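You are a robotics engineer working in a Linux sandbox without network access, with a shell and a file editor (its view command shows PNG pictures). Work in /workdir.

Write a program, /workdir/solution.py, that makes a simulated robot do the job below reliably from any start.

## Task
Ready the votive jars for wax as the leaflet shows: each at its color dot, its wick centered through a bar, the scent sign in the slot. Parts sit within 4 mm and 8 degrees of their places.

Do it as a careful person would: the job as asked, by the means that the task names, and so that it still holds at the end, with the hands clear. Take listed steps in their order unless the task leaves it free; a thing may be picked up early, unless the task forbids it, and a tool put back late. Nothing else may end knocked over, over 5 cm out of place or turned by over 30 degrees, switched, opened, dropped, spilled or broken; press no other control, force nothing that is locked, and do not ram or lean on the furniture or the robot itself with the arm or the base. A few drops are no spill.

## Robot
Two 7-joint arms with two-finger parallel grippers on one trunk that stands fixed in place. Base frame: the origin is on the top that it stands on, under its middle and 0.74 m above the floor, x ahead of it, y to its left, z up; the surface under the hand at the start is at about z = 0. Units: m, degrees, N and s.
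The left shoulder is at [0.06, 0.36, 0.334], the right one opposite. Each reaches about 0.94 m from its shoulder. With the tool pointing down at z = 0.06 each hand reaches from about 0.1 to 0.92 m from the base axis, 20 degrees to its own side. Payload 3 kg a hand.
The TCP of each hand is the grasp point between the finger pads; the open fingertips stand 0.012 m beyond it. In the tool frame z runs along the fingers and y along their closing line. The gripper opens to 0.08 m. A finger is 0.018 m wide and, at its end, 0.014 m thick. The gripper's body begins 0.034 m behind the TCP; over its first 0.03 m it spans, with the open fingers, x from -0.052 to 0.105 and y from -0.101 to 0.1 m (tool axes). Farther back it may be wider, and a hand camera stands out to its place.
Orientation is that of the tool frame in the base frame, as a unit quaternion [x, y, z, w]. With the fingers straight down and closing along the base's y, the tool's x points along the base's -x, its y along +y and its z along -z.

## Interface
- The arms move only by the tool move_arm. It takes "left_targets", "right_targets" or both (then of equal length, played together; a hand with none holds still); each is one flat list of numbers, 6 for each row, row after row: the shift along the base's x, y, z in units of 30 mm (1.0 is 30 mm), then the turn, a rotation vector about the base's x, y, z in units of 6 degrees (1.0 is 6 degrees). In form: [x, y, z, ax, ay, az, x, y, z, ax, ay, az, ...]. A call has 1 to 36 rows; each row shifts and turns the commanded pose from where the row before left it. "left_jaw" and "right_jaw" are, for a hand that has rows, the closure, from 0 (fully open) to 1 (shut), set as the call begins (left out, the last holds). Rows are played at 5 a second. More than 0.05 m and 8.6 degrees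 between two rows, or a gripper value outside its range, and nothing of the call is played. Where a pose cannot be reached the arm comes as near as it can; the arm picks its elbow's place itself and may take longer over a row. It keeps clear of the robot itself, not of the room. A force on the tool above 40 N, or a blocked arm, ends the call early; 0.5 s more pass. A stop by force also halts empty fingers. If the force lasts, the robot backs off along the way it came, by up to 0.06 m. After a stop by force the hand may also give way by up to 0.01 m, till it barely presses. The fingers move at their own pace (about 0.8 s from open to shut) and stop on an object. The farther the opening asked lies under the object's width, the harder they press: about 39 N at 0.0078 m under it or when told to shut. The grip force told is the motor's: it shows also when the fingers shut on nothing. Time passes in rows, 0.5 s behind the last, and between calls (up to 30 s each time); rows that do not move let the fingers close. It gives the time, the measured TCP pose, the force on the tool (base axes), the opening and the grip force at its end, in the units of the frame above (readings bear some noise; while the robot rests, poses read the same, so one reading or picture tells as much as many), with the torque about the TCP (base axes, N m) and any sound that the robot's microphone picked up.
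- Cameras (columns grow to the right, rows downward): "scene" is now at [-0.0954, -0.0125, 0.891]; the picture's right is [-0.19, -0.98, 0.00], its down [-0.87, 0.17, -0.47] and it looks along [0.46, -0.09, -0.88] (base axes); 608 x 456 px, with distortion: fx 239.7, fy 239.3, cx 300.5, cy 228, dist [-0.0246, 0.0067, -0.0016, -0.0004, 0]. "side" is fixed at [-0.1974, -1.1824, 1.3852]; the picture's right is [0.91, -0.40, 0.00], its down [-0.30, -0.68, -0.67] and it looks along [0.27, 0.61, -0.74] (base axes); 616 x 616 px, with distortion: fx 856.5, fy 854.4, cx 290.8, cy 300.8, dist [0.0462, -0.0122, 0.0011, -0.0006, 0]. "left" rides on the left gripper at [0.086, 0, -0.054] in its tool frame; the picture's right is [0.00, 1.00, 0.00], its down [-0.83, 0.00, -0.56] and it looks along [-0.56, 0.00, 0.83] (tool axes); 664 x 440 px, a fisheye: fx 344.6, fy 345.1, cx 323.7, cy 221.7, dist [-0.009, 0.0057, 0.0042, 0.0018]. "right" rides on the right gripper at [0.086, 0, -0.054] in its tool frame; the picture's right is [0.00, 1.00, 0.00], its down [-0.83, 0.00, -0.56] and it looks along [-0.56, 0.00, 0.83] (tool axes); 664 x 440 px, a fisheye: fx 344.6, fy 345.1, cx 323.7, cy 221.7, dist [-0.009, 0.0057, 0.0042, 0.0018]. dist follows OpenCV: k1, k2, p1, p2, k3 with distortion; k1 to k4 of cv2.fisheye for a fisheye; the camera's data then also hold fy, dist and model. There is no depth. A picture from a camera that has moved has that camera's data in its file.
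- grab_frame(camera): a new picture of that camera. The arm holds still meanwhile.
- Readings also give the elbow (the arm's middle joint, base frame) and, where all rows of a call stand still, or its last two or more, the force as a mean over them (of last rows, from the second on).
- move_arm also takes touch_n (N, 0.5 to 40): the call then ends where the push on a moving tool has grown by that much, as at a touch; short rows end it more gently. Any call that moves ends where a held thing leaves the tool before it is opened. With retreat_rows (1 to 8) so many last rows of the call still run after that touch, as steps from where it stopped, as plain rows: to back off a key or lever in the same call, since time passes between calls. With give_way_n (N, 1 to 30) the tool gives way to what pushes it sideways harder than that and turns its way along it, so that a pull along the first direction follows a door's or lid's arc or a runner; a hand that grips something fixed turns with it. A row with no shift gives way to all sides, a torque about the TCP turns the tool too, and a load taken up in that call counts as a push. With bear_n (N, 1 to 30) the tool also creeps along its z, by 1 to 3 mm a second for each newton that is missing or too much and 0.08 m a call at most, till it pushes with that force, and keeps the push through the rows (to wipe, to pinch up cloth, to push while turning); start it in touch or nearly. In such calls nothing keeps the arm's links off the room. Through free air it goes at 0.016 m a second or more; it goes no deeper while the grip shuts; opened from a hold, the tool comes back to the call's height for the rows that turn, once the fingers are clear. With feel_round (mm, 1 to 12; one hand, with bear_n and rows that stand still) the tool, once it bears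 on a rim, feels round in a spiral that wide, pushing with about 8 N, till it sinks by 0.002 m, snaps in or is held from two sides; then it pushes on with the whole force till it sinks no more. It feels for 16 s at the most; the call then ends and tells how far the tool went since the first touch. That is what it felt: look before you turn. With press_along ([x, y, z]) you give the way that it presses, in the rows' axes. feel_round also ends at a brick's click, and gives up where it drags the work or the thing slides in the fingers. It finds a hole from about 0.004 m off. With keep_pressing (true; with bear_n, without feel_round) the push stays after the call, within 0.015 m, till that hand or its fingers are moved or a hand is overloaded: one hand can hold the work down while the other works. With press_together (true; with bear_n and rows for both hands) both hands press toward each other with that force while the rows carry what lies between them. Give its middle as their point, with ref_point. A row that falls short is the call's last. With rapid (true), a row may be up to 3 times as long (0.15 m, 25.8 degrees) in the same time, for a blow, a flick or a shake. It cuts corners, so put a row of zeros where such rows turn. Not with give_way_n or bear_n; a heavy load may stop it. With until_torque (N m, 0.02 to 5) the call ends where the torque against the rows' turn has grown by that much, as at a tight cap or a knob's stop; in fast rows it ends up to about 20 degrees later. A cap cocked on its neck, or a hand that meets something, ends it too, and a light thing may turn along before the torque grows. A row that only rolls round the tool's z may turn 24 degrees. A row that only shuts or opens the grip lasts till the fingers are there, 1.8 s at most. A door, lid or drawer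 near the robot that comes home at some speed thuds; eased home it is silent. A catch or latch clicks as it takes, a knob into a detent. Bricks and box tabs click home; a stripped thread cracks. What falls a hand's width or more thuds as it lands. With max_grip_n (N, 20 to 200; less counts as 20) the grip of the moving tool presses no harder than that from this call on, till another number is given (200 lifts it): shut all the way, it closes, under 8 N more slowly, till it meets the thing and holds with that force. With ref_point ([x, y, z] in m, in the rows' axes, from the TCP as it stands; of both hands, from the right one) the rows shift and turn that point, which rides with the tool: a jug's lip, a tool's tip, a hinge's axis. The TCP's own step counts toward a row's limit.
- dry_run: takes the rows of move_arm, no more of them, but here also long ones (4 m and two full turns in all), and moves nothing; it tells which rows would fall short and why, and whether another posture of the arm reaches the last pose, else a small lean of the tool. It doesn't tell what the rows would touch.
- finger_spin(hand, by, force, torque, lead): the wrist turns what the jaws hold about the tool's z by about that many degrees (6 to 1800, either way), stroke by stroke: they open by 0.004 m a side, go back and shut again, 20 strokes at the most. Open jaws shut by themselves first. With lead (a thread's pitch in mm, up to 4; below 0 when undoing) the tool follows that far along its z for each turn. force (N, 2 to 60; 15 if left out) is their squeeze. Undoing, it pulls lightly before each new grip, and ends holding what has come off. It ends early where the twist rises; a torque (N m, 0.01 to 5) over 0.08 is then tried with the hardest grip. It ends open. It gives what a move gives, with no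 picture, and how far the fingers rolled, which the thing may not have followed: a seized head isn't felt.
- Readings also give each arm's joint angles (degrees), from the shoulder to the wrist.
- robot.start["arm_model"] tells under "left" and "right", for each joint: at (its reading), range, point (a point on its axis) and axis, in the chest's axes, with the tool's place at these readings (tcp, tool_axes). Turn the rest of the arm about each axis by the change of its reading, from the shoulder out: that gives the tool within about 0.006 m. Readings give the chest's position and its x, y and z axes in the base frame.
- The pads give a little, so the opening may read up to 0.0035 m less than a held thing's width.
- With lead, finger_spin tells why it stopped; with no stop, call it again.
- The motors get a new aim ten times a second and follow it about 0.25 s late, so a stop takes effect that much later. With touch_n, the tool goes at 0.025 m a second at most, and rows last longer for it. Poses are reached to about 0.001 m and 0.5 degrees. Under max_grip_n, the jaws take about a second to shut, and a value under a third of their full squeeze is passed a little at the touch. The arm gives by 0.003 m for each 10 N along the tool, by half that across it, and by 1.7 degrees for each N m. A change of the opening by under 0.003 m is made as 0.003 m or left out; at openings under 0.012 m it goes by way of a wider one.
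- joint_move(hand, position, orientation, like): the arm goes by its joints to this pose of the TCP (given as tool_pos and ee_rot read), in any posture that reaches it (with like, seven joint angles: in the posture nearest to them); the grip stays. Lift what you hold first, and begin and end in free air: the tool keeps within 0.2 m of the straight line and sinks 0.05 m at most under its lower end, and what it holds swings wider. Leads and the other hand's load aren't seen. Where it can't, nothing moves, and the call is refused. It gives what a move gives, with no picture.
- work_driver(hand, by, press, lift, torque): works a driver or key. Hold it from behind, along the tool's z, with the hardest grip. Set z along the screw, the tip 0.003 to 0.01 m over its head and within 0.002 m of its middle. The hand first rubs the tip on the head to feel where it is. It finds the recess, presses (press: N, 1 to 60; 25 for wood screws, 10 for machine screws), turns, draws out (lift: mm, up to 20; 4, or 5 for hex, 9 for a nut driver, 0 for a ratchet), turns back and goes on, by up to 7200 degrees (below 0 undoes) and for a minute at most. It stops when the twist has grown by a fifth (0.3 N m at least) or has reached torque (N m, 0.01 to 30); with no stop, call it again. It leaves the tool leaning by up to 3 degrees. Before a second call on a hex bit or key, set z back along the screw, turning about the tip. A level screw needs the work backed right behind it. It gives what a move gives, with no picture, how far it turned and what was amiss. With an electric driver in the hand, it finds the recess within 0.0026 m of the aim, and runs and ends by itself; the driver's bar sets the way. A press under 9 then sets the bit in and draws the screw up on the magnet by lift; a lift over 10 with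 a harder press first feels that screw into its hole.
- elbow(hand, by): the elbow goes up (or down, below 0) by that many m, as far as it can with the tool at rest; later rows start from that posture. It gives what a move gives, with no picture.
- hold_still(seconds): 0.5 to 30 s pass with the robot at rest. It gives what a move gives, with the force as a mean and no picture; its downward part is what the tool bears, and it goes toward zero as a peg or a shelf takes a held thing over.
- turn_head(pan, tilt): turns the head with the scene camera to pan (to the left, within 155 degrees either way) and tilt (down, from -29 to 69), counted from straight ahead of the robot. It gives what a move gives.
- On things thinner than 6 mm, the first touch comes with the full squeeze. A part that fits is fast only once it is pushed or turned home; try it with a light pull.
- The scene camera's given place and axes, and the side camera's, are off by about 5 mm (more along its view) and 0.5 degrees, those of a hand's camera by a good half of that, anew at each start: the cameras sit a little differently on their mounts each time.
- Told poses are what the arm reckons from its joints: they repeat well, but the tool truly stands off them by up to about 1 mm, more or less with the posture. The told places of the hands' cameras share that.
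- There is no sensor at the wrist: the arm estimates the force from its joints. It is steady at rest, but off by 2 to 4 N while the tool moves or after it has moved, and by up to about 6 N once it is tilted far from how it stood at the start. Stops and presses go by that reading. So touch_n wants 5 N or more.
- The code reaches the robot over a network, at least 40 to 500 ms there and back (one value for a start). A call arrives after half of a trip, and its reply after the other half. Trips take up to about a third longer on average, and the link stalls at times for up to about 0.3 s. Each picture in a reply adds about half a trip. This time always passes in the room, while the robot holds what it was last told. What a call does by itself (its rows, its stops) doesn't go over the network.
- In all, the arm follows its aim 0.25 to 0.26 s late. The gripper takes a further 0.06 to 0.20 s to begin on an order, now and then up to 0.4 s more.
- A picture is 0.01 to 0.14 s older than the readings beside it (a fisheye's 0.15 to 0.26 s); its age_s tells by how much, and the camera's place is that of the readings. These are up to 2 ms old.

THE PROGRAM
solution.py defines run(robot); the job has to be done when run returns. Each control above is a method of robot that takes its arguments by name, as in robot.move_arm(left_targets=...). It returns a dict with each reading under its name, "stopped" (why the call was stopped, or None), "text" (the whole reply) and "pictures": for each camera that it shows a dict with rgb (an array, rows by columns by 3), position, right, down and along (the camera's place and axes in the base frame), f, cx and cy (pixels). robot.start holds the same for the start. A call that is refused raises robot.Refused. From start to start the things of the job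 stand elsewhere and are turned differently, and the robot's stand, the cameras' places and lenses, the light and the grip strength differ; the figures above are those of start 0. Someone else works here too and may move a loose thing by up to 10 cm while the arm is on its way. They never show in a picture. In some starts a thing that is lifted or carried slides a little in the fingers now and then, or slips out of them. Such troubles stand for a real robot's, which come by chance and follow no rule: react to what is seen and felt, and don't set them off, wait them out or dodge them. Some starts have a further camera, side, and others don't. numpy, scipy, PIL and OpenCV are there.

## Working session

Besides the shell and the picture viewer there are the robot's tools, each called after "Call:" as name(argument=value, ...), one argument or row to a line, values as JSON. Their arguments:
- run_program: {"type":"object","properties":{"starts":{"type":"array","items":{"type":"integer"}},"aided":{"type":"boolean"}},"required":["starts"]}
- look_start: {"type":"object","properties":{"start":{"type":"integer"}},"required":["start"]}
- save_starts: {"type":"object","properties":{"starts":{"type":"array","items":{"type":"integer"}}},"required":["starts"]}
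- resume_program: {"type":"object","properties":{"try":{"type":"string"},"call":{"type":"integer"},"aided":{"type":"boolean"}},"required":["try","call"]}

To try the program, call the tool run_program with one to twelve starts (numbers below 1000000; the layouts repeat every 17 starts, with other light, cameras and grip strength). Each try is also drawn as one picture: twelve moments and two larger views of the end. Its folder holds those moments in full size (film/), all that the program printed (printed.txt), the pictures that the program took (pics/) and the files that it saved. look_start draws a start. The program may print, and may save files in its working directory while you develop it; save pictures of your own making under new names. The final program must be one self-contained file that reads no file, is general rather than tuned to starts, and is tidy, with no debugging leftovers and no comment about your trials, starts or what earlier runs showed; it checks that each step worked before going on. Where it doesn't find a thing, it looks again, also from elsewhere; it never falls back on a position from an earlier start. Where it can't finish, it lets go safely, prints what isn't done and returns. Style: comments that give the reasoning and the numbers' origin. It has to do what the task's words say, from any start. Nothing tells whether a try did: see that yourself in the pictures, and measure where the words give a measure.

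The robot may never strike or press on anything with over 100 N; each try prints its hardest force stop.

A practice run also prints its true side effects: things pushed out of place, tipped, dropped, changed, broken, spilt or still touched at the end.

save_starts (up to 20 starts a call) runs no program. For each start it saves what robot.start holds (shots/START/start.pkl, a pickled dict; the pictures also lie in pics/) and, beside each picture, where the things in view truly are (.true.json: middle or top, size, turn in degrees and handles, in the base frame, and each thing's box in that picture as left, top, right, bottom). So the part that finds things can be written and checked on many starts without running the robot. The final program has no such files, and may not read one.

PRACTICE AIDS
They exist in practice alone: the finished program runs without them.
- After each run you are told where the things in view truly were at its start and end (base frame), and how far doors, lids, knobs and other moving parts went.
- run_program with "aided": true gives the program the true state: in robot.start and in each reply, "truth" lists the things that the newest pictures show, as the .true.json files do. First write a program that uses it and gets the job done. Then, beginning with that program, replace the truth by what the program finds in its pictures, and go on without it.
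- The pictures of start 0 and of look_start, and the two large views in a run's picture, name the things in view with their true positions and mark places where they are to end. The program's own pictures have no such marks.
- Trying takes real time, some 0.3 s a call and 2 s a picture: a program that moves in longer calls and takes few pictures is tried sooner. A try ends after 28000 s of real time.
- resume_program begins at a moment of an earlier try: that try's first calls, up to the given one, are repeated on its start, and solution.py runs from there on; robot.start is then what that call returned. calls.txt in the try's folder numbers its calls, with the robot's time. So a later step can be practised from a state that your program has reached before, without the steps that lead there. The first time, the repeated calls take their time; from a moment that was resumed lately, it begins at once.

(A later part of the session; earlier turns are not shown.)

```bash
cd /workdir; cat src/60_bench.py
```

```text
# ----------------------------------------------------------------------------
# The bench: what is known about the things, and looking for them
# ----------------------------------------------------------------------------

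class Thing:
    def __init__(self, shape, pose):
        self.shape, self.pose = shape, pose
        self.is_vouched = False     # seen just now from several sides
        self.is_doubtful = False    # it may have fallen, so it isn't sure which way up it is

    def solids(self):
        return placed(self.shape.solids, self.pose)

    @property
    def middle(self):
        return apply(self.pose, self.shape.middle)

    @property
    def points(self):
        return apply(self.pose, self.shape.outline[:, POINT])


# A pose of an arm's tool for looking at something, and the direction of that look.
Viewpoint = collections.namedtuple("Viewpoint", "merit arm pose ray")

STOCK = {**dict.fromkeys(JARS.values(), 1), BLOCK: 1, SIGN: 1, BAR: 3, WICK: 3}
TABLE = box((-2, 2), (-2, 2), (-1, 0))
# Where things may be that have not been seen. The leaflet is 0.27 m high.
ANY_PART = box((-2, 2), (-2, 2), (-1, PARTS_HEIGHT))
ANY_LEAFLET = box((0.42, 2), (-2, 2), (-1, 0.28))
# The tray is screwed to the table, so the room is told from it: the wall, and a shelf on that.
BACK_WALL = [box((0.42, 2), (-2, 2), (-1, 2)), box((0.27, 2), (-2, 2), (0.76, 2))]
# The leaflet and the supplies stand behind the parts. One that isn't found keeps its side shut.
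PROPS = {LEAFLET: box((0.1, 0.45), (-0.4, 0.4), (0, 0.28)),
         WAX_BOX: box((0.26, 0.45), (0.3, 0.9), (0, 0.15)),
         TIN: box((0.29, 0.45), (-0.9, -0.3), (0, 0.12))}


class Bench:
    def __init__(self, robot):
        self.robot, self.readings = robot, robot.start
        self.arms = [Arm(self, hand) for hand in HANDS]
        self.things, self.unseen = [], []
        self.tray, self.lost, self.ever_lost, self.shut_off = None, [], set(), []
        self.known_ys = [y for arm in self.arms for y in (arm.pose[1, 3], arm.model.shoulder[1])]

    def other(self, arm):
        return self.arms[1 - self.arms.index(arm)]

    def all(self, shape):
        return [thing for thing in self.things if thing.shape is shape]

    @contextlib.contextmanager
    def imagining(self, things):
        """For planning ahead: as if these were the things on the table."""
        real, self.things = self.things, things
        try:
            yield
        finally:
            self.things = real

    def solids(self, but=()):
        return [solid for thing in self.things if thing not in but for solid in thing.solids()]

    def surroundings(self, but=()):
        """Everything but the arms. The room beside the table is unknown, so the arms keep
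        within a hand's width and a bit of where things or the robot are known to stand."""
        sides = [box((-2, 2), (max(self.known_ys) + 0.21, 3), (-1, 2)),
                 box((-2, 2), (-3, min(self.known_ys) - 0.24), (-1, 2))]
        wall = placed(BACK_WALL, self.tray.pose if self.tray else shift(0.3))
        return ([TABLE] + wall + sides + self.unseen + self.shut_off
                + placed(HEAD_POST, np.eye(4), 0.008) + self.solids(but))

    def obstacles(self, arm, but=(), parked=False):
        """What an arm has to keep clear of, with the other arm as it stands or parked."""
        other = self.other(arm)
        links = other.parked_solids if parked else other.own_solids()
        return (self.surroundings([*but, arm.load]) + placed(links, np.eye(4), 0.012)
                + placed(other.model.pedestal, np.eye(4), 0.005))

    def look_from(self, arm, pose):
        """A view from that pose of the tool or a little above, or None where there is no way."""
        self.other(arm).park()
        for rise in (0, 0.06):
            with contextlib.suppress(NoWay):
                arm.travel(shift(z=rise) @ pose, 0.0)
                return arm.look()
        return None

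    def overview(self, arm, offset=0.0):
        """From 0.44 m a picture spans the table's middle, or one side's back, far or near part."""
        side = arm.model.shoulder[1]
        places = ((0.34, 0, 34), (0.34, 1.3 * side, -16), (0.36, 1.15 * side, 14), (0.33, side, 42))
        poses = [arm.pose_to_see((x, y - np.sign(side) * offset, 0.44), 0, 0, pitch)
                 for x, y, pitch in places]
        views = [self.look_from(arm, pose) for pose in poses]
        return [view for view in views if view]

    def clear_the_view(self):
        """Both hands go straight up, then to their parking places, the outer one first."""
        for arm in self.arms:
            arm.slide(shift(z=max(0, 0.32 - arm.pose[2, 3])) @ arm.pose)
        arms = sorted(self.arms, key=lambda arm: -abs(arm.pose[1, 3]))
        try:
            arms[0].park()
        except NoWay:
            arms.reverse()
            arms[0].park()
        arms[1].park()

    def find_tray(self, arm, views):
        for offset in (0.1, -0.1, None):
            fits = [fit for view in views for fit in search(TRAY, [view], [])]
            if fits or offset is None:
                break
            views = self.overview(arm, offset)
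        if not fits:
            raise Trouble("the tray was not found")
        self.tray = Thing(TRAY, max(fits, key=evidence).pose)
        self.things.append(self.tray)

    def calibrate(self, arm, views):
        """Finds how the camera truly sits on its hand, from views of the tray from all round."""
        middle = apply(self.tray.pose, (0, 0, TRAY_TOP))
        reach, inward = heading(middle - arm.model.shoulder), -np.sign(arm.model.shoulder[1])
        close = [self.look_from(arm, arm.pose_to_see(middle, 0.27, reach + inward * yaw, pitch))
                 for yaw, pitch in ((-60, 30), (0, 0), (60, 30), (120, 20))]
        views = views + [view for view in close if view]
        # The tray's known height keeps the camera's distance from trading against it.
        fit = fit_outline(TRAY, self.tray.pose, views, [], np.array([.01, .01, 1e-5, .05, .05, 3]),
                          reaches=(10, 7, 4, 3, 2, 2), camera=arm.camera)
        if fit.sharp < 0.7:
            raise Trouble(f"the {arm.hand} camera's views of the tray do not agree")
        self.tray.pose = shift(*fit.pose[:2, 3]) @ turn("z", heading(fit.pose[:3, 0]))
        return views

    def find_leaflet(self, views):
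        """It stands behind the tray and faces the robot."""
        poses = np.array([self.tray.pose @ shift(x, y) @ turn("z", yaw)
                          for x in np.arange(0.08, 0.3, 0.015) for y in np.arange(-0.24, 0.25, 0.03)
                          for yaw in range(-32, 33, 4)])
        patches = [Patches(view, LEAFLET.colour, self.solids()) for view in views]
        best = poses[np.argsort(-colour_scores(LEAFLET, poses, patches, 0.01))[:6]]
        slack = flat_slack(LEAFLET, best[0], 0.012, 3)
        fit = fit_outline(LEAFLET, climb(LEAFLET, best, patches, slack), views,
                          self.solids(), slack)
        if is_sure(fit):
            self.things.append(Thing(LEAFLET, fit.pose))
        return is_sure(fit)

    def find_supplies(self, views):
        for shape in (WAX_BOX, TIN):
            zone = PROPS[shape].at(self.tray.pose)
            fits = search(shape, views, self.solids(),
                          area=lambda points: zone.distance(points) < 0.1)
            self.things += [Thing(shape, fit.pose) for fit in fits]
        self.shut_off = [zone.at(self.tray.pose) for shape, zone in PROPS.items()
                         if not self.all(shape)]

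    def find_sign_in_block(self, views):
        for block in self.all(BLOCK):
            pose = block.pose @ shift(z=SIGN_IN_BLOCK)
            fit = fit_outline(SIGN, pose, views, self.solids(), np.array([1e-3] * 3 + [1, 1, 1]))
            if fit.sharp > 0.4 and fit.colour > 0.1:
                return [at_height_of(pose, fit)]
        return []

    def missing(self):
        return {shape: count - len(self.all(shape)) for shape, count in STOCK.items()
                if len(self.all(shape)) < count}

    def add(self, shape, fits, views):
        for fit in fits:
            pose = fit.pose
            if shape is SIGN:
                pose = SIGN.nearest(sprig_up(pose, views, self.solids()), SIGN_FACING)
            self.things.append(Thing(shape, pose))
            self.things[-1].is_doubtful = shape in self.ever_lost or pose[2, 2] < 0.95
            self.known_ys += [pose[1, 3]] if shape.grips else []
            note('found', self.things[-1], fit)

    def add_missing(self, views, near=None):
        """Looks for what is missing on the table and, near a point, in any attitude."""
        for shape, count in self.missing().items():
            fits = self.find_sign_in_block(views) if shape is SIGN else []
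            fits = fits or search(shape, views, self.solids() + self.shut_off, count)
            poor = [fit for fit in fits if fit.sharp < 0.8 and near is not None]
            self.add(shape, [fit for fit in fits if fit.sharp >= 0.8 or near is None], views)
            if near is not None and shape in self.missing():
                # It may lie on the tray, or in or behind a jar.
                masks = self.solids([self.tray, *self.jars()])
                walls = [solid for jar in self.jars() for solid in placed(JAR_WALL, jar.pose)]
                fallen = search_anyhow(shape, views, [TABLE, *masks, *walls, *self.tray.solids()],
                                       masks, near)
                self.add(shape, sorted(poor + fallen, key=evidence)[-1:], views)

    def survey(self):
        """Finds the tray and all that stands round it; returns the tray's pose and the views."""
        self.things, self.tray, self.unseen = [], None, [ANY_PART, ANY_LEAFLET]
        self.clear_the_view()
        views, close = [], []
        for arm in self.arms[::-1]:
            own = self.overview(arm)
            if not self.tray:
                self.find_tray(arm, own)
            views += own
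            if not self.all(LEAFLET) and self.find_leaflet(views):
                self.unseen = [ANY_PART]
            close += self.calibrate(arm, own)[len(own):]
        for leaflet in self.all(LEAFLET):
            leaflet.pose = fit_outline(LEAFLET, leaflet.pose, views + close, self.tray.solids(),
                                       flat_slack(LEAFLET, leaflet.pose, 0.01, 2)).pose
        self.find_supplies(views)
        self.add_missing(views)
        self.unseen = []
        return self.tray.pose, views + close

    def screens_of(self, thing):
        """What can hide a thing. One that is in a jar shows through the jar's mouth."""
        middles = np.array([solid.pose[:3, 3] for solid in thing.solids()])
        around = [jar for jar in self.jars()
                  if jar is not thing and jar.solids()[0].distance(middles).min() < 0]
        return self.solids([thing] + around) + [
            solid for jar in around for solid in placed(JAR_WALL, jar.pose)]

    def viewpoints(self, thing):
        """Poses of the arms from which a thing would show, with the other arm parked."""
        points, result = apply(thing.pose, thing.shape.outline[::3, POINT]), []
        screens = self.screens_of(thing) + HEAD_POST
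        screens += [solid for arm in self.arms for solid in arm.model.pedestal]
        for arm in self.arms:
            reach = heading(thing.middle - arm.model.shoulder)
            poses = np.array([arm.pose_to_see(thing.middle, distance, reach + yaw, pitch)
                              for distance in (0.24, 0.3, 0.37) for pitch in (-20, 0, 20, 40)
                              for yaw in range(-150, 151, 25)])
            ease, gaps = arm.judge(poses, HAND_BODY + fingers(0), self.obstacles(arm, parked=True))
            for index in np.flatnonzero((gaps > 0.02) & (ease > 0.2)):
                eye = (poses[index] @ arm.mount)[:3, 3]
                share = 1 - hidden_from(eye, points, screens).mean()
                merit = share - norm(eye - thing.middle) - 0.2 * (1 - ease[index])
                result.append(Viewpoint(merit, arm, poses[index], unit(thing.middle - eye)))
        return result

    def views_of(self, thing, count):
        """Views of a thing, or of where it was, from directions far apart."""
        viewpoints, views = self.viewpoints(thing), []

        def merit(point):
            angles = [angle_between(point.ray, thing.middle - view.pose[:3, 3]) for view in views]
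            effort = apart(point.pose, point.arm.pose)[0] + (not self.other(point.arm).is_parked)
            return point.merit + min(angles + [50]) / 60 - 0.3 * effort

        for _ in range(count):
            tries = (self.look_from(point.arm, point.pose)
                     for point in sorted(viewpoints, key=merit, reverse=True)[:6])
            views += list(itertools.islice(filter(None, tries), 1))
        return views

    def refit(self, thing, views):
        """Fits a thing anew where it should be, and keeps the pose if the fit is sure."""
        shape, pose, solids = thing.shape, thing.pose, self.screens_of(thing)
        # What a view leaves open, such as a thin thing's distance, stays as it was known.
        fit = fit_outline(shape, pose, views, solids, flat_slack(shape, pose, 0.0015, 1.5),
                          reaches=(6, 4, 3, 2))
        note('', first := fit) if 0 else (first := fit)
        if fit.sharp < 0.85:
            moved_fit = follow(shape, pose, views, solids, flat_slack(shape, pose, 0.005, 5))
            moved_fit = settled(shape, likeliest(fit, moved_fit), views, solids)
            fit = moved_fit if quality(moved_fit) > 0.95 else fit
        if is_sure(fit):
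            thing.pose = shape.nearest(at_height_of(pose, fit).pose, pose)
        note('refit', thing, first, '' if fit is first else fit, '' if is_sure(fit) else 'GONE' if is_gone(fit) else 'UNSURE')
        return fit

    def lose(self, thing):
        self.things.remove(thing)
        self.lost.append(thing)
        self.ever_lost.add(thing.shape)

    def check(self, things, views, strict=False):
        """Refits the things that the views should show; tells whether none of them is lost.

        A thing is lost if it is plainly gone. With strict, any doubt is enough, unless
        it has just been seen from several sides.
        """
        count = len(self.lost)
        for thing in things:
            near = [view for view in views if norm(thing.middle - view.pose[:3, 3]) < 0.45]
            shows = near and rate(thing.shape, thing.pose, near, self.screens_of(thing)).points > 20
            must_show = strict and not thing.is_vouched
            if shows or must_show:
                fit = self.refit(thing, near or views)
                if not is_sure(fit) and (must_show or is_gone(fit)):
                    self.lose(thing)
        return len(self.lost) == count

    def parts(self):
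        return [thing for thing in self.things if thing.shape.grips]

    def jars(self):
        return [thing for thing in self.things if thing.shape in JARS.values()]

    def is_over_tray(self, point):
        return self.tray.solids()[0].distance(np.r_[point[:2], TRAY_TOP / 2]) < 0

    def on_table(self):
        return [thing for thing in self.parts() if not self.is_over_tray(thing.middle)]

    def tray_shift(self, view):
        """How the tray stands in a close view, against where the survey has it."""
        fit = fit_outline(TRAY, self.tray.pose, [view], self.solids([self.tray]),
                          np.array([0.001, 0.001, 0.0005, 0.05, 0.05, 0.1]))
        note('tray', fit, np.round((fit.pose - self.tray.pose)[:3, 3] * 1000, 1))
        is_clear = fit.sharp > 0.6 and fit.points > 25
        return fit.pose @ inverse(self.tray.pose) if is_clear else np.eye(4)

    def look_round(self, thing):
        """Looks from four sides at a thing or its last place, for all that may have moved."""
        views = self.views_of(thing, 4)
        if not views:
            return
        self.check([other for other in self.parts() if norm(other.middle - thing.middle) < 0.2],
                   views)
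        for each in list(self.lost):
            if each.shape in self.missing() and is_sure(self.refit(each, views)):
                each.is_vouched = True
                self.lost.remove(each)
                self.things.append(each)
        self.add_missing(views, thing.middle)

    def find_lost(self):
        """Looks for missing parts round where they were, then on the tray, then all over."""
        for arm in self.arms:
            arm.rise_clear()
        self.unseen = [ANY_PART]
        while self.lost:
            thing = self.lost[0]
            if thing.shape in self.missing():
                self.look_round(thing)
            self.lost = [each for each in self.lost if each is not thing]
        for offset in (0.12, None, -0.08, 0):
            if self.missing() and offset is None:
                self.look_round(self.tray)
            elif self.missing():
                self.add_missing([view for arm in self.arms for view in self.overview(arm, offset)])
        self.unseen = []
```

```bash
cd /workdir; cat src/70_handling.py
```

```text
# ----------------------------------------------------------------------------
# Taking a thing and putting it down
# ----------------------------------------------------------------------------

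RUN_UP = 0.008          # how far behind a thing the fingers come down to push it
FINGER_ROOM = 0.009     # the least by which open fingers are wider than the thing
# Where a thing is tried, in mm from its place along its own x and y, till it goes in.
TRIES = ((0, 0), (0, 0), (2, 0), (-2, 0), (0, 1.5), (0, -1.5))
# The slot is 1 mm wider than the sign, which is no more than the arm's scatter. So each try
# of the sign is a series of light dips, this many mm to its side.
DIPS = (0, 0.4, -0.4, 0.8, -0.8, 1.2, -1.2, 1.6, -1.6)
SEATED = 0.006          # after a touch the hand gives way by up to 4 mm; a rim is 10 mm higher

# A move of a thing to a goal: the arm, its tool's pose where it takes the thing, and the width
# held. With no width, the shut fingers push the thing along the table.
Plan = collections.namedtuple("Plan", "cost thing goal arm pick width")


def free_height(shape, pose, obstacles):
    """How far above a pose a thing is 0.01 m clear of all that it stands in or beside."""
    heights = np.arange(0.01, 0.13, 0.002)
    gaps = clearance(np.array([shift(z=height) @ pose for height in heights]), shape.solids,
                     obstacles, 0.012)
    return heights[gaps < 0.0095].max(initial=0.008) + 0.002


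def widest_opening(pose, width, obstacles):
    """Fingers that open wider forgive more, as far as there is room."""
    poses = np.array([pose @ shift(z=-HOVER * share) for share in (0, 0.3, 0.6, 1)])
    tightest = clearance(poses, fingers(width + FINGER_ROOM), obstacles, 0.004).min()
    for room in (0.022, 0.015):
        if clearance(poses, fingers(width + room), obstacles, 0.004).min() > tightest - 0.0005:
            return width + room
    return width + FINGER_ROOM


def grip_costs(arm, shape, pose, obstacles, wanted=True):
    """For each wanted grip and each spin of a thing at a pose: the cost and the tool's pose."""
    poses = pose @ shape.spins @ np.array([grip.pose for grip in shape.grips])[:, None]
    widths = np.array([grip.width for grip in shape.grips])
    costs = np.full(poses.shape[:2], np.inf)
    rise = free_height(shape, pose, obstacles)
    for width in np.unique(widths):
        index = (widths == width) & wanted
        costs[index] = arm.grade(poses[index].reshape(-1, 4, 4), width + FINGER_ROOM, obstacles,
                                 rise).reshape(-1, len(shape.spins))
    # Other things being equal, the camera stays toward the shoulder, with the wrist unwound.
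    outward = unit((pose[:3, 3] - arm.model.shoulder) * (1, 1, 0))
    return costs + 0.1 * (1 + poses[:, :, :3, 0] @ outward), poses


def between_pads(held, grip):
    """A thing's pose in the tool frame once the pads have squared and centred it."""
    pitch = heading((held[:3, :3] @ grip[:3, :3])[[2, 0], 2])
    return shift(*apply(held, grip[:3, 3]) * (1, 0, 1)) @ turn("y", pitch) @ inverse(grip)


def pushing_poses(thing, direction):
    """The tool's poses behind a flat thing: square to it, the shut fingers 2 mm off the table."""
    poses = tool_poses([(*thing.middle[:2], 0.002, heading(direction) + yaw, pitch, 0)
                        for yaw in range(0, 360, 90) for pitch in (0, -25, 25, -50, 50)])
    tips = apply(poses, np.concatenate([solid.pose[:3, 3] + solid.samples @ solid.pose[:3, :3].T
                                        for solid in fingers(0)[:2]])) - poses[:, None, :3, 3]
    back = ((thing.middle - thing.points) @ direction).max() + (tips @ direction).max(1) + RUN_UP
    poses[:, :3, 3] -= np.outer(back, direction) + np.outer(tips[:, :, 2].min(1), UP)
    return poses


def way_down(rise):
    """A thing's poses, from its place, on the way down from just above the entry."""
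    # The joints' friction sets the tool aside by up to 1 mm, alike all the way down.
    # So each short stretch measures it, and the next one makes up for it.
    # The last ones are for a thing that sits higher in the fingers than it seemed.
    return [shift(z=height) for height in (rise - 0.004, rise - 0.007, -0.002, -0.007, -0.02)]


def way_into_slot(end, lean):
    """The sign's poses on its way into a slot that has no chamfer and 1 mm to spare at each end.

    Leaning, it has the corner under the fingers go in first, well inside the slot, while the
    other stays 1.5 mm or more over the rim. The first is pushed to the slot's end, and from
    0.5 mm short of that the other is sure to fit.
    """
    corner, rim = shift(end * SIGN_LENGTH / 2), TRAY_TOP - SLOT_FLOOR
    dipped = rim - np.clip(SIGN_LENGTH * math.sin(math.radians(lean)) - 0.0015, 0.004, 0.007)
    inside, pushed, home = (-0.003, 0.003, 0.0025) if lean else (0, 0, 0)
    steps = ((inside, rim + 0.007, lean), (inside, rim + 0.004, lean), (inside, dipped, lean),
             (pushed, dipped, lean), (home, rim - 0.008, 0), (home, -0.007, 0))
    return np.array([shift(end * along, 0, height) @ corner @ turn("y", end * angle)
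                     @ inverse(corner) for along, height, angle in steps])


class Handler:
    def __init__(self, bench):
        self.bench = bench
        self.failed_picks = []

    def plans(self, things, goals, crowd=()):
        """The ways to move one of these things of a kind to one of the goals, best first.

        The crowd are further solids that may stand round when the thing is taken.
        """
        bench, shape, plans = self.bench, things[0].shape, []
        own_costs = np.array([grip.cost for grip in shape.grips])
        for arm in bench.arms:
            picks = {thing: grip_costs(arm, shape, thing.pose,
                                       [*bench.obstacles(arm, [thing], parked=True), *crowd])
                     for thing in things}
            wanted = np.any([np.isfinite(costs) for costs, _ in picks.values()], (0, 2))
            obstacles = bench.obstacles(arm, things, parked=True)
            # Changing arms takes time, since the other one has to make way.
            extra = own_costs + (0 if bench.other(arm).is_parked else 0.4)
            for goal in goals if wanted.any() else []:
                placing, _ = grip_costs(arm, shape, goal, obstacles, wanted)
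                placing = np.min([np.roll(placing, -spin, 1) + cost
                                  for spin, cost in enumerate(shape.spin_costs)], 0)
                for thing, (picking, poses) in picks.items():
                    costs = extra[:, None] + picking + placing + self.mistrust(poses)
                    plans += [Plan(costs[i].min(), thing, goal, arm, poses[i, costs[i].argmin()],
                                   shape.grips[i].width)
                              for i in np.argsort(costs.min(1))[:2] if np.isfinite(costs[i].min())]
        return sorted(plans, key=lambda plan: plan.cost)

    def mistrust(self, poses):
        """What has just gone wrong is tried again only when there is little else."""
        return sum(1.5 * (norm((poses - pick)[..., :3, 3]) < 0.02)
                   * (np.abs(poses - pick)[..., :3, :3].max((-1, -2)) < 0.4)
                   for pick in self.failed_picks)

    def taking_cost(self, thing):
        return min(grip_costs(arm, thing.shape, thing.pose,
                              self.bench.obstacles(arm, [thing], parked=True))[0].min()
                   for arm in self.bench.arms)

    def ways_to_push(self, thing):
        """Pushes of a thing that lies on the table, toward a place where a hand can take it."""
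        bench, shape, plans = self.bench, thing.shape, []
        heights = thing.points[:, 2]
        if shape not in (BAR, SIGN) or heights.min() > 0.004 or heights.max() > 0.04:
            return []
        lengths = np.array([0, 0.015, 0.03, 0.05, 0.07, 0.09, 0.115, 0.14, 0.17, 0.2])
        with bench.imagining([each for each in bench.things if each is not thing]):
            for side in range(0, 360, 90):
                direction = turn("z", heading(thing.pose[:3, 0]) + side)[:3, 0]
                way = np.array([shift(*length * direction) for length in lengths])
                gaps = clearance(way @ thing.pose, shape.solids, bench.surroundings()[1:], 0.005)
                way = way[np.minimum.accumulate(gaps) > gaps[0] - 0.001]
                onward = [self.taking_cost(Thing(shape, step @ thing.pose)) + 10 * length
                          for step, length in zip(way, lengths)]
                last, poses = np.argmin(onward), pushing_poses(thing, direction)
                for arm in bench.arms if last else []:
                    obstacles = bench.obstacles(arm, parked=True)
                    costs = np.maximum.accumulate([arm.grade(step @ poses, 0, obstacles, 0)
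                                                   for step in way[:last + 1]])
                    costs += onward[last] + np.abs(poses[:, 2, 0]) + self.mistrust(poses)
                    # Where the hand can't go all the way in one posture, it goes a part.
                    plans += [Plan(costs[end].min() + 30 * (lengths[last] - lengths[end]), thing,
                                   way[end] @ thing.pose, arm, poses[costs[end].argmin()], 0)
                              for end in range(1, last + 1) if np.isfinite(costs[end].min())]
        return sorted(plans, key=lambda plan: plan.cost)

    def table_goals(self, thing, rests, avoid=()):
        """Poses of a thing at the roomiest places on the table, near ones preferred."""
        bench, goals = self.bench, []
        grid = np.array([(x, y, 0.02) for x in np.arange(0.14, 0.6, 0.02)
                         for y in np.arange(min(bench.known_ys), max(bench.known_ys), 0.02)])
        solids = bench.surroundings([thing])[1:] + [
            solid for arm in bench.arms for solid in arm.model.pedestal]
        room = np.min([solid.distance(grid) for solid in solids], 0)
        merit = np.minimum(room, 0.13) - 0.1 * norm(grid - thing.middle)
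        merit[(room < 0.065) | (norm(grid - thing.middle) < 0.04)] = -np.inf
        for other in avoid:
            merit[norm(grid - other.middle) < 0.2] = -np.inf
        for _ in range(6):
            if np.isinf(merit.max()):
                break
            spot = grid[merit.argmax()]
            merit[norm(grid - spot) < 0.09] = -np.inf
            for rest in rests:
                centred = shift(*-apply(rest.pose, thing.shape.middle)[:2]) @ rest.pose
                goals += [shift(*spot[:2]) @ turn("z", yaw) @ centred
                          for yaw in range(0, rest.period or 1, 45)]
        return goals

    def move(self, plans):
        """Carries out the first of the plans for which the arm has a way."""
        for plan in plans[:8]:
            note('plan', plan.thing.shape.name, round(plan.cost, 2), plan.arm.hand, states_of(plan.pick)[0], '->', plan.goal[:3, 3])
            self.failed_picks.append(plan.pick)
            try:
                taken = self.take(plan) if plan.width else self.push(plan)
            except NoWay as e:
                note('noway', e)
                continue
            if taken:
                self.put(plan.arm, plan.goal)
                self.failed_picks.pop()
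            return
        raise Trouble("no arm has a way to take the next part")

    def push(self, plan):
        bench, arm, thing = self.bench, plan.arm, plan.thing
        planned, way = thing.pose, (plan.goal - thing.pose)[:3, 3]
        bench.other(arm).park()
        arm.travel(plan.pick @ shift(z=-HOVER), 0.0)
        if not (bench.check([thing], [arm.look()], strict=True)
                and thing.shape.error(thing.pose, planned)[0] < 0.004):
            return
        arm.slide(plan.pick, 0.006, touch_n=TOUCH)
        if apart(arm.pose, plan.pick)[0] < 0.003:
            arm.slide(shift(*way + RUN_UP * unit(way)) @ plan.pick, 0.005, touch_n=TOUCH)
            thing.pose, thing.is_vouched = plan.goal, False
        arm.slide(arm.pose @ shift(z=-HOVER), 0.012)
        bench.check([thing], [arm.look()], strict=True)

    def take(self, plan):
        """Takes the thing up. Returns False if it was not as the plan has it."""
        bench, arm, thing = self.bench, plan.arm, plan.thing
        shape, planned = thing.shape, thing.pose
        grip = inverse(planned) @ plan.pick
        bench.other(arm).park()
        obstacles = bench.obstacles(arm, [thing])
        rise = free_height(shape, planned, obstacles)
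        arm.travel(plan.pick @ shift(z=-HOVER), widest_opening(plan.pick, plan.width, obstacles))
        if not arm.reaches(np.array([plan.pick, shift(z=rise) @ plan.pick])):
            raise NoWay(f"the {arm.hand} arm would fall short of the {shape.name}")
        for back in (HOVER, 0):
            view = arm.look()
            others = [other for other in bench.on_table() if back and other is not thing]
            seen = [bench.check([thing], [view], strict=back > 0), bench.check(others, [view])]
            distance, angle = shape.error(thing.pose, planned)
            if not all(seen) or distance > 0.006 or angle > 8:
                return False
            pick = shape.nearest(thing.pose, planned) @ grip
            if apart(arm.pose, pick @ shift(z=-back))[0] > 0.002:
                arm.slide(pick @ shift(z=-back))
            if back:
                arm.way_out = arm.pose
                if arm.slide(pick, 0.006, touch_n=TOUCH) and apart(arm.pose, pick)[0] > 0.005:
                    bench.lose(thing)
                    raise Trouble(f"the fingers met something on their way to the {shape.name}")
        # Bar and sign may be held far off their middles; glass and wax get the lightest grip.
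        arm.set_fingers(0, max_grip_n=200 if shape in (BAR, SIGN) else 20)
        arm.load, arm.width, arm.source = thing, plan.width, thing.pose
        for each in bench.things:
            each.is_vouched = False
        arm.grip = between_pads(inverse(arm.pose) @ shape.nearest(thing.pose, planned), grip)
        note('held', arm.grip @ grip, arm.opening)
        if not arm.holds():
            raise Trouble(f"the fingers shut to {1000 * arm.opening:.0f} mm on the {shape.name}")
        arm.way_out = None
        arm.slide(shift(z=rise) @ arm.pose, 0.006)
        self.see_load(arm)
        return True

    def see_load(self, arm):
        """Looks how the thing sits in the fingers; returns the view and how far it has slid."""
        thing = arm.load
        if thing.shape is SIGN:
            # Right over a slot, the dark sign's end can't be told from the dark slot's.
            asides = arm.pose @ [shift(y=-0.009), shift(y=0.009)]
            _, gaps = arm.judge(asides, arm.carried(), self.bench.obstacles(arm))
            if gaps.max() > 0.002:
                arm.slide(asides[gaps.argmax()])
        view = arm.look()
        if not arm.holds():
            raise Trouble(f"the {thing.shape.name} slipped out of the fingers")
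        expected = arm.pose @ arm.grip
        fit = fit_held(thing.shape, expected, arm.pose, view, self.bench.solids([thing]))
        thing.pose = thing.shape.nearest(fit.pose, expected)
        note('load', thing, fit, 'SLID' if thing.shape.error(thing.pose, expected)[0] > .002 else '', inverse(arm.pose) @ thing.pose @ inverse(arm.grip), round(arm.opening, 4))
        arm.grip = inverse(arm.pose) @ thing.pose
        return view, thing.shape.error(thing.pose, expected)

    def bring_over(self, arm, goal):
        """Carries the load to just above the goal; returns the goal as turned, and the height."""
        shape = arm.load.shape
        obstacles = self.bench.obstacles(arm)
        rise = free_height(shape, goal, obstacles)
        poses = goal @ shape.spins @ inverse(arm.grip)
        costs = arm.grade(poses, arm.width + FINGER_ROOM, obstacles, rise, planning=False)
        costs += shape.spin_costs + [apart(pose, arm.pose)[1] / 300 for pose in poses]
        for index in np.argsort(costs)[:min(4, np.isfinite(costs).sum())]:
            with contextlib.suppress(NoWay):
                arm.travel(shift(z=rise) @ poses[index])
                return goal @ shape.spins[index], rise
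        raise NoWay(f"the {shape.name} can't be brought to its place as it is held")

    def work_into_slot(self, arm, aim):
        to_tool = inverse(arm.grip)
        # Edge-on, a turn of several degrees in the fingers can escape the camera.
        for lean in (10, 7, 4, 0):
            track = aim @ way_into_slot(np.sign(to_tool[0, 3]) or 1, lean)
            ease, gaps = arm.judge(track[:-1] @ to_tool, HAND_BODY, self.bench.obstacles(arm))
            if gaps.min() > 0.001 and ease.min() > -0.1:
                break
        note('lean', lean, ease.min(), gaps.min())
        for dip in DIPS:
            poses = track @ shift(y=dip / 1000) @ to_tool
            if arm.feel_down(poses[:3]):
                # A corner is in. The way goes on from where the slot's end stops it.
                arm.feel_down(poses[3:4])
                shortfall = (arm.pose - poses[3])[:3, 3] @ aim[:3, 0]
                note('shortfall', round(shortfall * 1000, 1))
                arm.feel_down(shift(*shortfall * aim[:3, 0]) @ poses[4:])
                return
            arm.slide(shift(z=0.005) @ arm.pose)
            if not arm.holds():
                return

    def lower(self, arm, aim, rise):
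        """Lowers the load till it touches; returns by how much it stays above its aim."""
        arm.way_out = shift(z=rise) @ aim @ inverse(arm.grip)
        if arm.load.shape is SIGN and self.bench.is_over_tray(aim[:3, 3]):
            self.work_into_slot(arm, aim)
        else:
            arm.feel_down(way_down(rise) @ aim @ inverse(arm.grip))
        return (arm.pose @ arm.grip - aim)[2, 3]

    def put(self, arm, goal):
        bench, thing = self.bench, arm.load
        for count, offset in enumerate(TRIES):
            for _ in range(4):
                aim, rise = self.bring_over(arm, goal)
                view, (distance, angle) = self.see_load(arm)
                if distance < 0.003 and angle < 3:
                    break
            if bench.is_over_tray(aim[:3, 3]):
                aim = bench.tray_shift(view) @ aim
            short = self.lower(arm, aim @ shift(*0.001 * np.array(offset)), rise)
            # A wick or a bar can be caught only 35 mm or more up, so less than
            # that is a slide in the fingers, which the camera may miss.
            is_down = short < (0.02 if thing.shape in (WICK, BAR) else SEATED)
            if is_down and thing.shape is WICK and short > 0.002 and not count:
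                # Its tab is then farther along the line of sight, and may have missed the
                # well in the jar's floor. Let go on that well's rim, the wick would tip.
                arm.grip = inverse(arm.pose) @ shift(z=0.001 - short) @ arm.pose @ arm.grip
                note('rehang', short)
            elif is_down or not arm.holds():
                break
            arm.come_out()
        else:
            raise Trouble(f"the {thing.shape.name} stops {1000 * short:.0f} mm above its place")
        if short > 0.001 and arm.holds():
            arm.slide(shift(z=-min(short, 0.003)) @ arm.pose, 0.002)
        self.let_go(arm)
        thing.pose, view = aim, arm.look()
        bench.check([thing], [view], strict=True)
        bench.check([other for other in bench.parts() if other is not thing
                     and norm(other.middle - thing.middle) < 0.04], [view])

    def feel_mouth(self, jar):
        """A glass jar looks much alike from both ends, so shut fingers feel which one is up."""
        bench = self.bench
        # The tips, 0.012 m beyond the TCP, are sent 0.01 m deep; half of that shows a mouth.
        poses = tool_poses([(*jar.middle + (JAR_HEIGHT / 2 + 0.002) * UP, yaw, 0, 0)
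                            for yaw in range(0, 360, 15)])
        costs = [(cost, arm, pose) for arm in bench.arms for cost, pose in zip(
            arm.grade(poses, 0, bench.obstacles(arm, [jar], parked=True), 0), poses)]
        cost, arm, pose = min(costs, key=lambda each: each[0])
        if np.isinf(cost):
            return
        bench.other(arm).park()
        arm.travel(pose @ shift(z=-HOVER), 0.0)
        if bench.check([jar], [arm.look()], strict=True):
            arm.way_out = arm.pose
            arm.feel_down([shift(*(jar.middle - pose[:3, 3])[:2]) @ pose])
            is_open = (arm.pose - pose)[2, 3] < 0.005
            arm.come_out()
            if is_open != (jar.pose[2, 2] > 0):
                jar.pose = jar.pose @ shift(z=JAR_HEIGHT) @ turn("y", 180)
            jar.is_doubtful = not is_open
            note('mouth', jar, is_open)

    def let_go(self, arm):
        thing, obstacles = arm.load, self.bench.obstacles(arm)
        thing.pose, arm.load = arm.pose @ arm.grip, None
        arm.set_fingers(widest_opening(arm.pose, arm.width, obstacles))
        arm.way_out = arm.pose @ shift(z=-HOVER)
        arm.come_out()

    def set_down(self, arm):
        """Lowers what the fingers still hold onto whatever is below, and lets go."""
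        thing = arm.load
        if not thing:
            return
        if arm.holds():
            arm.slide(shift(z=-arm.pose[2, 3]) @ arm.pose, 0.004, touch_n=TOUCH)
        self.let_go(arm)
        # It is sought below where it left the fingers.
        thing.pose = shift(z=-thing.pose[2, 3]) @ thing.pose
        self.bench.lose(thing)

    def empty_hand(self, arm):
        """Puts a load on a free place, else where it came from, else down where it is."""
        if arm.holds():
            arm.come_out()
            rests = sorted(arm.load.shape.rests, key=lambda rest: rest.steps)
            goals = [goal for rest in rests for goal in self.table_goals(arm.load, [rest])]
            for goal in goals + [arm.source]:
                with contextlib.suppress(NoWay):
                    self.put(arm, goal)
                    return
        self.set_down(arm)
```

```bash
cd /workdir; cat src/80_job.py
```

```text
# ----------------------------------------------------------------------------
# The job
# ----------------------------------------------------------------------------

MOST_STEPS, MOST_TROUBLES = 40, 10      # ten steps and a last look do it when all goes well
RIGHTING = 4                            # a cost; an easy move costs under 1, a tight one about 3

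STAGES = {**dict.fromkeys(JARS.values(), 0), WICK: 1, BAR: 2, SIGN: 3}     # the leaflet's order

Seat = collections.namedtuple("Seat", "name shape pose stage")


def seats_on(tray, views):
    """The leaflet's steps: jars at their dots, a wick in each, a bar over each, the sign."""
    ys = RECESS_SPACING * np.array([1, 0, -1])
    dots = apply(tray, [(DOT_X, y, TRAY_TOP) for y in ys])
    shown = [(view, view.project(dots)) for view in views]
    votes = {colour: sum(view.inside(pixels) * sample(view.maps[colour], pixels)
                         for view, pixels in shown) for colour in COLOURS}
    colours = max(itertools.permutations(COLOURS),
                  key=lambda order: sum(votes[colour][i] for i, colour in enumerate(order)))
    seats = []
    for colour, y in zip(colours, ys):
        jar = tray @ shift(0, y, RECESS_FLOOR)
        seats += [Seat(f"{colour} jar at its dot", JARS[colour], jar, 0),
                  Seat(f"wick in the {colour} jar", WICK, jar @ shift(z=JAR_FLOOR), 1),
                  Seat(f"bar on the {colour} jar", BAR, jar @ shift(z=JAR_HEIGHT - BAR_NOTCH), 2)]
    slot = tray @ shift(SLOT_X, 0, SLOT_FLOOR) @ SIGN_FACING
    return sorted(seats + [Seat("sign in the slot", SIGN, slot, 3)], key=lambda seat: seat.stage)


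class Job:
    def __init__(self, robot):
        self.bench = Bench(robot)
        self.handler = Handler(self.bench)
        self.seats, self.foreseen_things = [], []
        self.mishaps = (Trouble, robot.Refused)

    def occupant(self, seat):
        for thing in self.bench.all(seat.shape):
            distance, angle = seat.shape.error(thing.pose, seat.pose)
            if distance < 0.003 and angle < 6:
                return thing
        return None

    def open_seats(self):
        return [seat for seat in self.seats if not self.occupant(seat)]

    def loose(self, shape):
        seated = [self.occupant(seat) for seat in self.seats]
        return [thing for thing in self.bench.all(shape) if thing not in seated]

    def goals(self, shape):
        """The open seats for a shape or, while none is open, all of them."""
        return ([seat.pose for seat in self.open_seats() if seat.shape is shape]
                or [seat.pose for seat in self.seats if seat.shape is shape])

    def ways_to_seat(self, things, crowd=()):
        """What has fallen over is better stood up first, to be taken anew with a surer grip."""
        shape = things[0].shape
        plans = [plan._replace(cost=plan.cost + RIGHTING * shape.rest_of(plan.thing.pose).steps)
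                 for plan in self.handler.plans(things, self.goals(shape), crowd)]
        return sorted(plans, key=lambda plan: plan.cost)

    def ways_to_rest(self, thing, steps, avoid=()):
        """Moves to a free place on the table, to lie so many regrips from the usual way."""
        rests = [rest for rest in thing.shape.rests if rest.steps == steps]
        return self.handler.plans([thing], self.handler.table_goals(thing, rests, avoid))

    def later_cost(self, shape, pose):
        """What it will cost to seat a thing from a pose, if it is the last of its stage."""
        stage = STAGES[shape]
        gone = [seat.shape for seat in self.seats if seat.stage <= stage]
        things = [thing for thing in self.bench.things if thing.shape not in gone]
        things += [Thing(seat.shape, seat.pose) for seat in self.seats if seat.stage < stage]
        crowd = [solid for seat in self.seats if seat.stage == stage
                 for solid in placed(seat.shape.solids, seat.pose)]
        with self.bench.imagining(things):
            plans = self.ways_to_seat([Thing(shape, pose)], crowd)
        return plans[0].cost if plans else np.inf

    def onward_cost(self, thing, pose):
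        """What it will cost to go on with a thing that has been set aside to a pose."""
        shape, steps = thing.shape, thing.shape.rest_of(pose).steps
        with self.bench.imagining([each for each in self.bench.things if each is not thing]):
            plans = self.ways_to_rest(Thing(shape, pose), steps - 1) if steps else []
            return plans[0].cost + steps if plans else self.later_cost(shape, pose)

    def ways_aside(self, thing, avoid=()):
        """Moves to a free place on the table that bring a thing nearer to its seat."""
        for steps in range(thing.shape.rest_of(thing.pose).steps + 1):
            plans, onward = self.ways_to_rest(thing, steps, avoid), {}
            for plan in plans:
                # Planning onward is slow, so it ends once there are a few good places.
                if id(plan.goal) not in onward and np.isfinite([*onward.values()]).sum() < 4:
                    onward[id(plan.goal)] = self.onward_cost(thing, plan.goal)
            plans = [plan._replace(cost=plan.cost + onward[id(plan.goal)]) for plan in plans
                     if np.isfinite(onward.get(id(plan.goal), np.inf))]
            if plans:
                return sorted(plans, key=lambda plan: plan.cost)
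        return []

    def over(self, shape, pose):
        """The parts that a shape would meet on its way straight up from a pose."""
        poses = np.array([shift(z=height) @ pose for height in np.arange(0, 0.1, 0.008)])
        return [thing for thing in self.bench.parts()
                if clearance(poses, shape.solids, thing.solids(), 0.01).min() < 0.002]

    def in_the_way(self, seat):
        """The parts that are in or over a seat, apart from those that it rests on."""
        below = [self.occupant(other) for other in self.seats if other.stage < seat.stage]
        return [thing for thing in self.over(seat.shape, seat.pose) if thing not in below]

    def burden(self, thing):
        """The parts that are in or on a thing, and would come up with it."""
        return [other for other in self.over(thing.shape, thing.pose)
                if STAGES[other.shape] > STAGES[thing.shape]
                and other.middle[2] > thing.middle[2] - 0.005]

    def hemming(self, thing):
        """As few parts as have to go before a hand can get at a thing; None if that won't do."""
        def is_free(gone):
            with self.bench.imagining([each for each in self.bench.things if each not in gone]):
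                return (np.isfinite(self.handler.taking_cost(thing))
                        or self.handler.ways_to_push(thing))

        gone = [] if is_free([]) else [other for other in self.bench.parts() if other is not thing]
        if not is_free(gone):
            return None
        # What lies lowest in a stack is the most work to move, so it is the first to be spared.
        for other in sorted(gone, key=lambda other: (STAGES[other.shape],
                                                     -norm(other.middle - thing.middle))):
            fewer = [each for each in gone if each is not other]
            gone = fewer if is_free(fewer) else gone
        return gone + [each for other in gone + [thing] for each in self.burden(other)
                       if each is not thing]

    def ways_to_free(self, thing):
        """Moves that set a thing aside, or push it out, or take away what hems it in."""
        hemming = self.hemming(thing)
        if hemming == []:
            return self.ways_aside(thing) or self.handler.ways_to_push(thing)
        tries = (self.ways_aside(other, [thing])
                 for other in hemming or [] if not self.burden(other))
        return next(filter(None, tries), [])

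    def ways_ahead(self, stage):
        """What the hand could hardly get at beside the filled tray is moved while it can."""
        for shape in dict.fromkeys(seat.shape for seat in self.open_seats()):
            for thing in self.loose(shape):
                if thing in self.foreseen_things:
                    continue
                cost, is_due = self.later_cost(shape, thing.pose), STAGES[shape] == stage
                if cost > 3: note('later', thing.shape.name, thing.middle, round(cost, 2))
                if np.isinf(cost):
                    plans = (is_due and self.ways_to_fill([thing])) or self.ways_to_free(thing)
                else:
                    plans = [plan for plan in self.ways_aside(thing) if plan.cost < cost
                             ] if cost > 4.5 and not is_due else []
                if plans:
                    return plans
                self.foreseen_things.append(thing)
        return []

    def ways_to_fill(self, things):
        """Moves of one of these things of a kind to a seat that nothing else is in the way of."""
        blockers = {id(seat.pose): self.in_the_way(seat) for seat in self.open_seats()
                    if seat.shape is things[0].shape}
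        return [plan for plan in self.ways_to_seat(things)
                if set(blockers[id(plan.goal)]) <= {plan.thing} and not self.burden(plan.thing)]

    def next_plans(self):
        """The moves that may come next, best first."""
        stage = self.open_seats()[0].stage
        plans = self.ways_ahead(stage)
        if plans:
            return plans
        seats = [seat for seat in self.open_seats() if seat.stage == stage]
        kinds = [self.loose(shape) for shape in dict.fromkeys(seat.shape for seat in seats)]
        plans = [plan for things in kinds if things for plan in self.ways_to_fill(things)]
        if plans and min(plan.cost for plan in plans) > RIGHTING:
            plans += [plan for thing in itertools.chain(*kinds)
                      if thing.shape.rest_of(thing.pose).steps for plan in self.ways_aside(thing)]
        # The topmost of what is in the way goes first.
        hindering = sorted((thing for seat in seats for thing in self.in_the_way(seat)),
                           key=lambda thing: -thing.middle[2])
        for thing in itertools.chain(hindering, *kinds):
            plans = plans or self.ways_to_free(thing)
        return sorted(plans, key=lambda plan: plan.cost)

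    def inspect(self):
        """Looks at the finished tray from several sides; tells whether all is still in place."""
        bench = self.bench
        views = bench.views_of(self.occupant(self.seats[-1]), 3)
        is_seen = bool(views) and bench.check(bench.parts(), views, strict=True)
        return is_seen and not self.open_seats()

    def step(self):
        """Does the next thing that is needed; tells whether the job is done."""
        bench = self.bench
        if not self.seats:
            self.seats = seats_on(*bench.survey())
            if bench.missing():
                bench.find_lost()
        for arm in bench.arms:
            if arm.load:
                self.handler.empty_hand(arm)
        if bench.lost or any(not self.loose(seat.shape) for seat in self.open_seats()[:1]):
            bench.find_lost()
        for jar in bench.jars():
            if jar.is_doubtful and abs(jar.pose[2, 2]) > 0.98:
                with contextlib.suppress(NoWay):
                    self.handler.feel_mouth(jar)
        if not self.open_seats():
            return self.inspect()
        plans = self.next_plans()
        if not plans:
            # What seems out of reach may have been seen wrongly, so it is looked for anew.
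            seat = self.open_seats()[0]
            for thing in self.loose(seat.shape):
                bench.lose(thing)
            raise Trouble(f"no way was found to put the {seat.name}")
        self.handler.move(plans)
        return False

    def work(self):
        troubles = 0
        for _ in range(MOST_STEPS):
            try:
                if self.step():
                    return
            except self.mishaps as trouble:
                note('TROUBLE', trouble)
                troubles += 1
                if troubles > MOST_TROUBLES:
                    raise
                print(f"Trying again, since {trouble}.")
        raise Trouble("too many moves were needed")

    def stand_clear(self):
        """Empties the hands and takes them away from the work."""
        for arm in sorted(self.bench.arms, key=lambda arm: arm.is_parked):
            try:
                if arm.load:
                    self.handler.empty_hand(arm)
            except self.mishaps:
                self.handler.set_down(arm)
            with contextlib.suppress(*self.mishaps):
                arm.rise_clear()
                arm.park()


def run(robot):
    job = Job(robot)
    try:
        job.work()
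    except Exception as reason:     # whatever went wrong, the hands have to let go safely
        print(f"Giving up, since {reason}.")
    job.stand_clear()
    undone = [seat.name for seat in job.open_seats()] if job.seats else ["all of the job"]
    print(f"Not done: {', '.join(undone)}." if undone else "The jars are ready for wax.")
```

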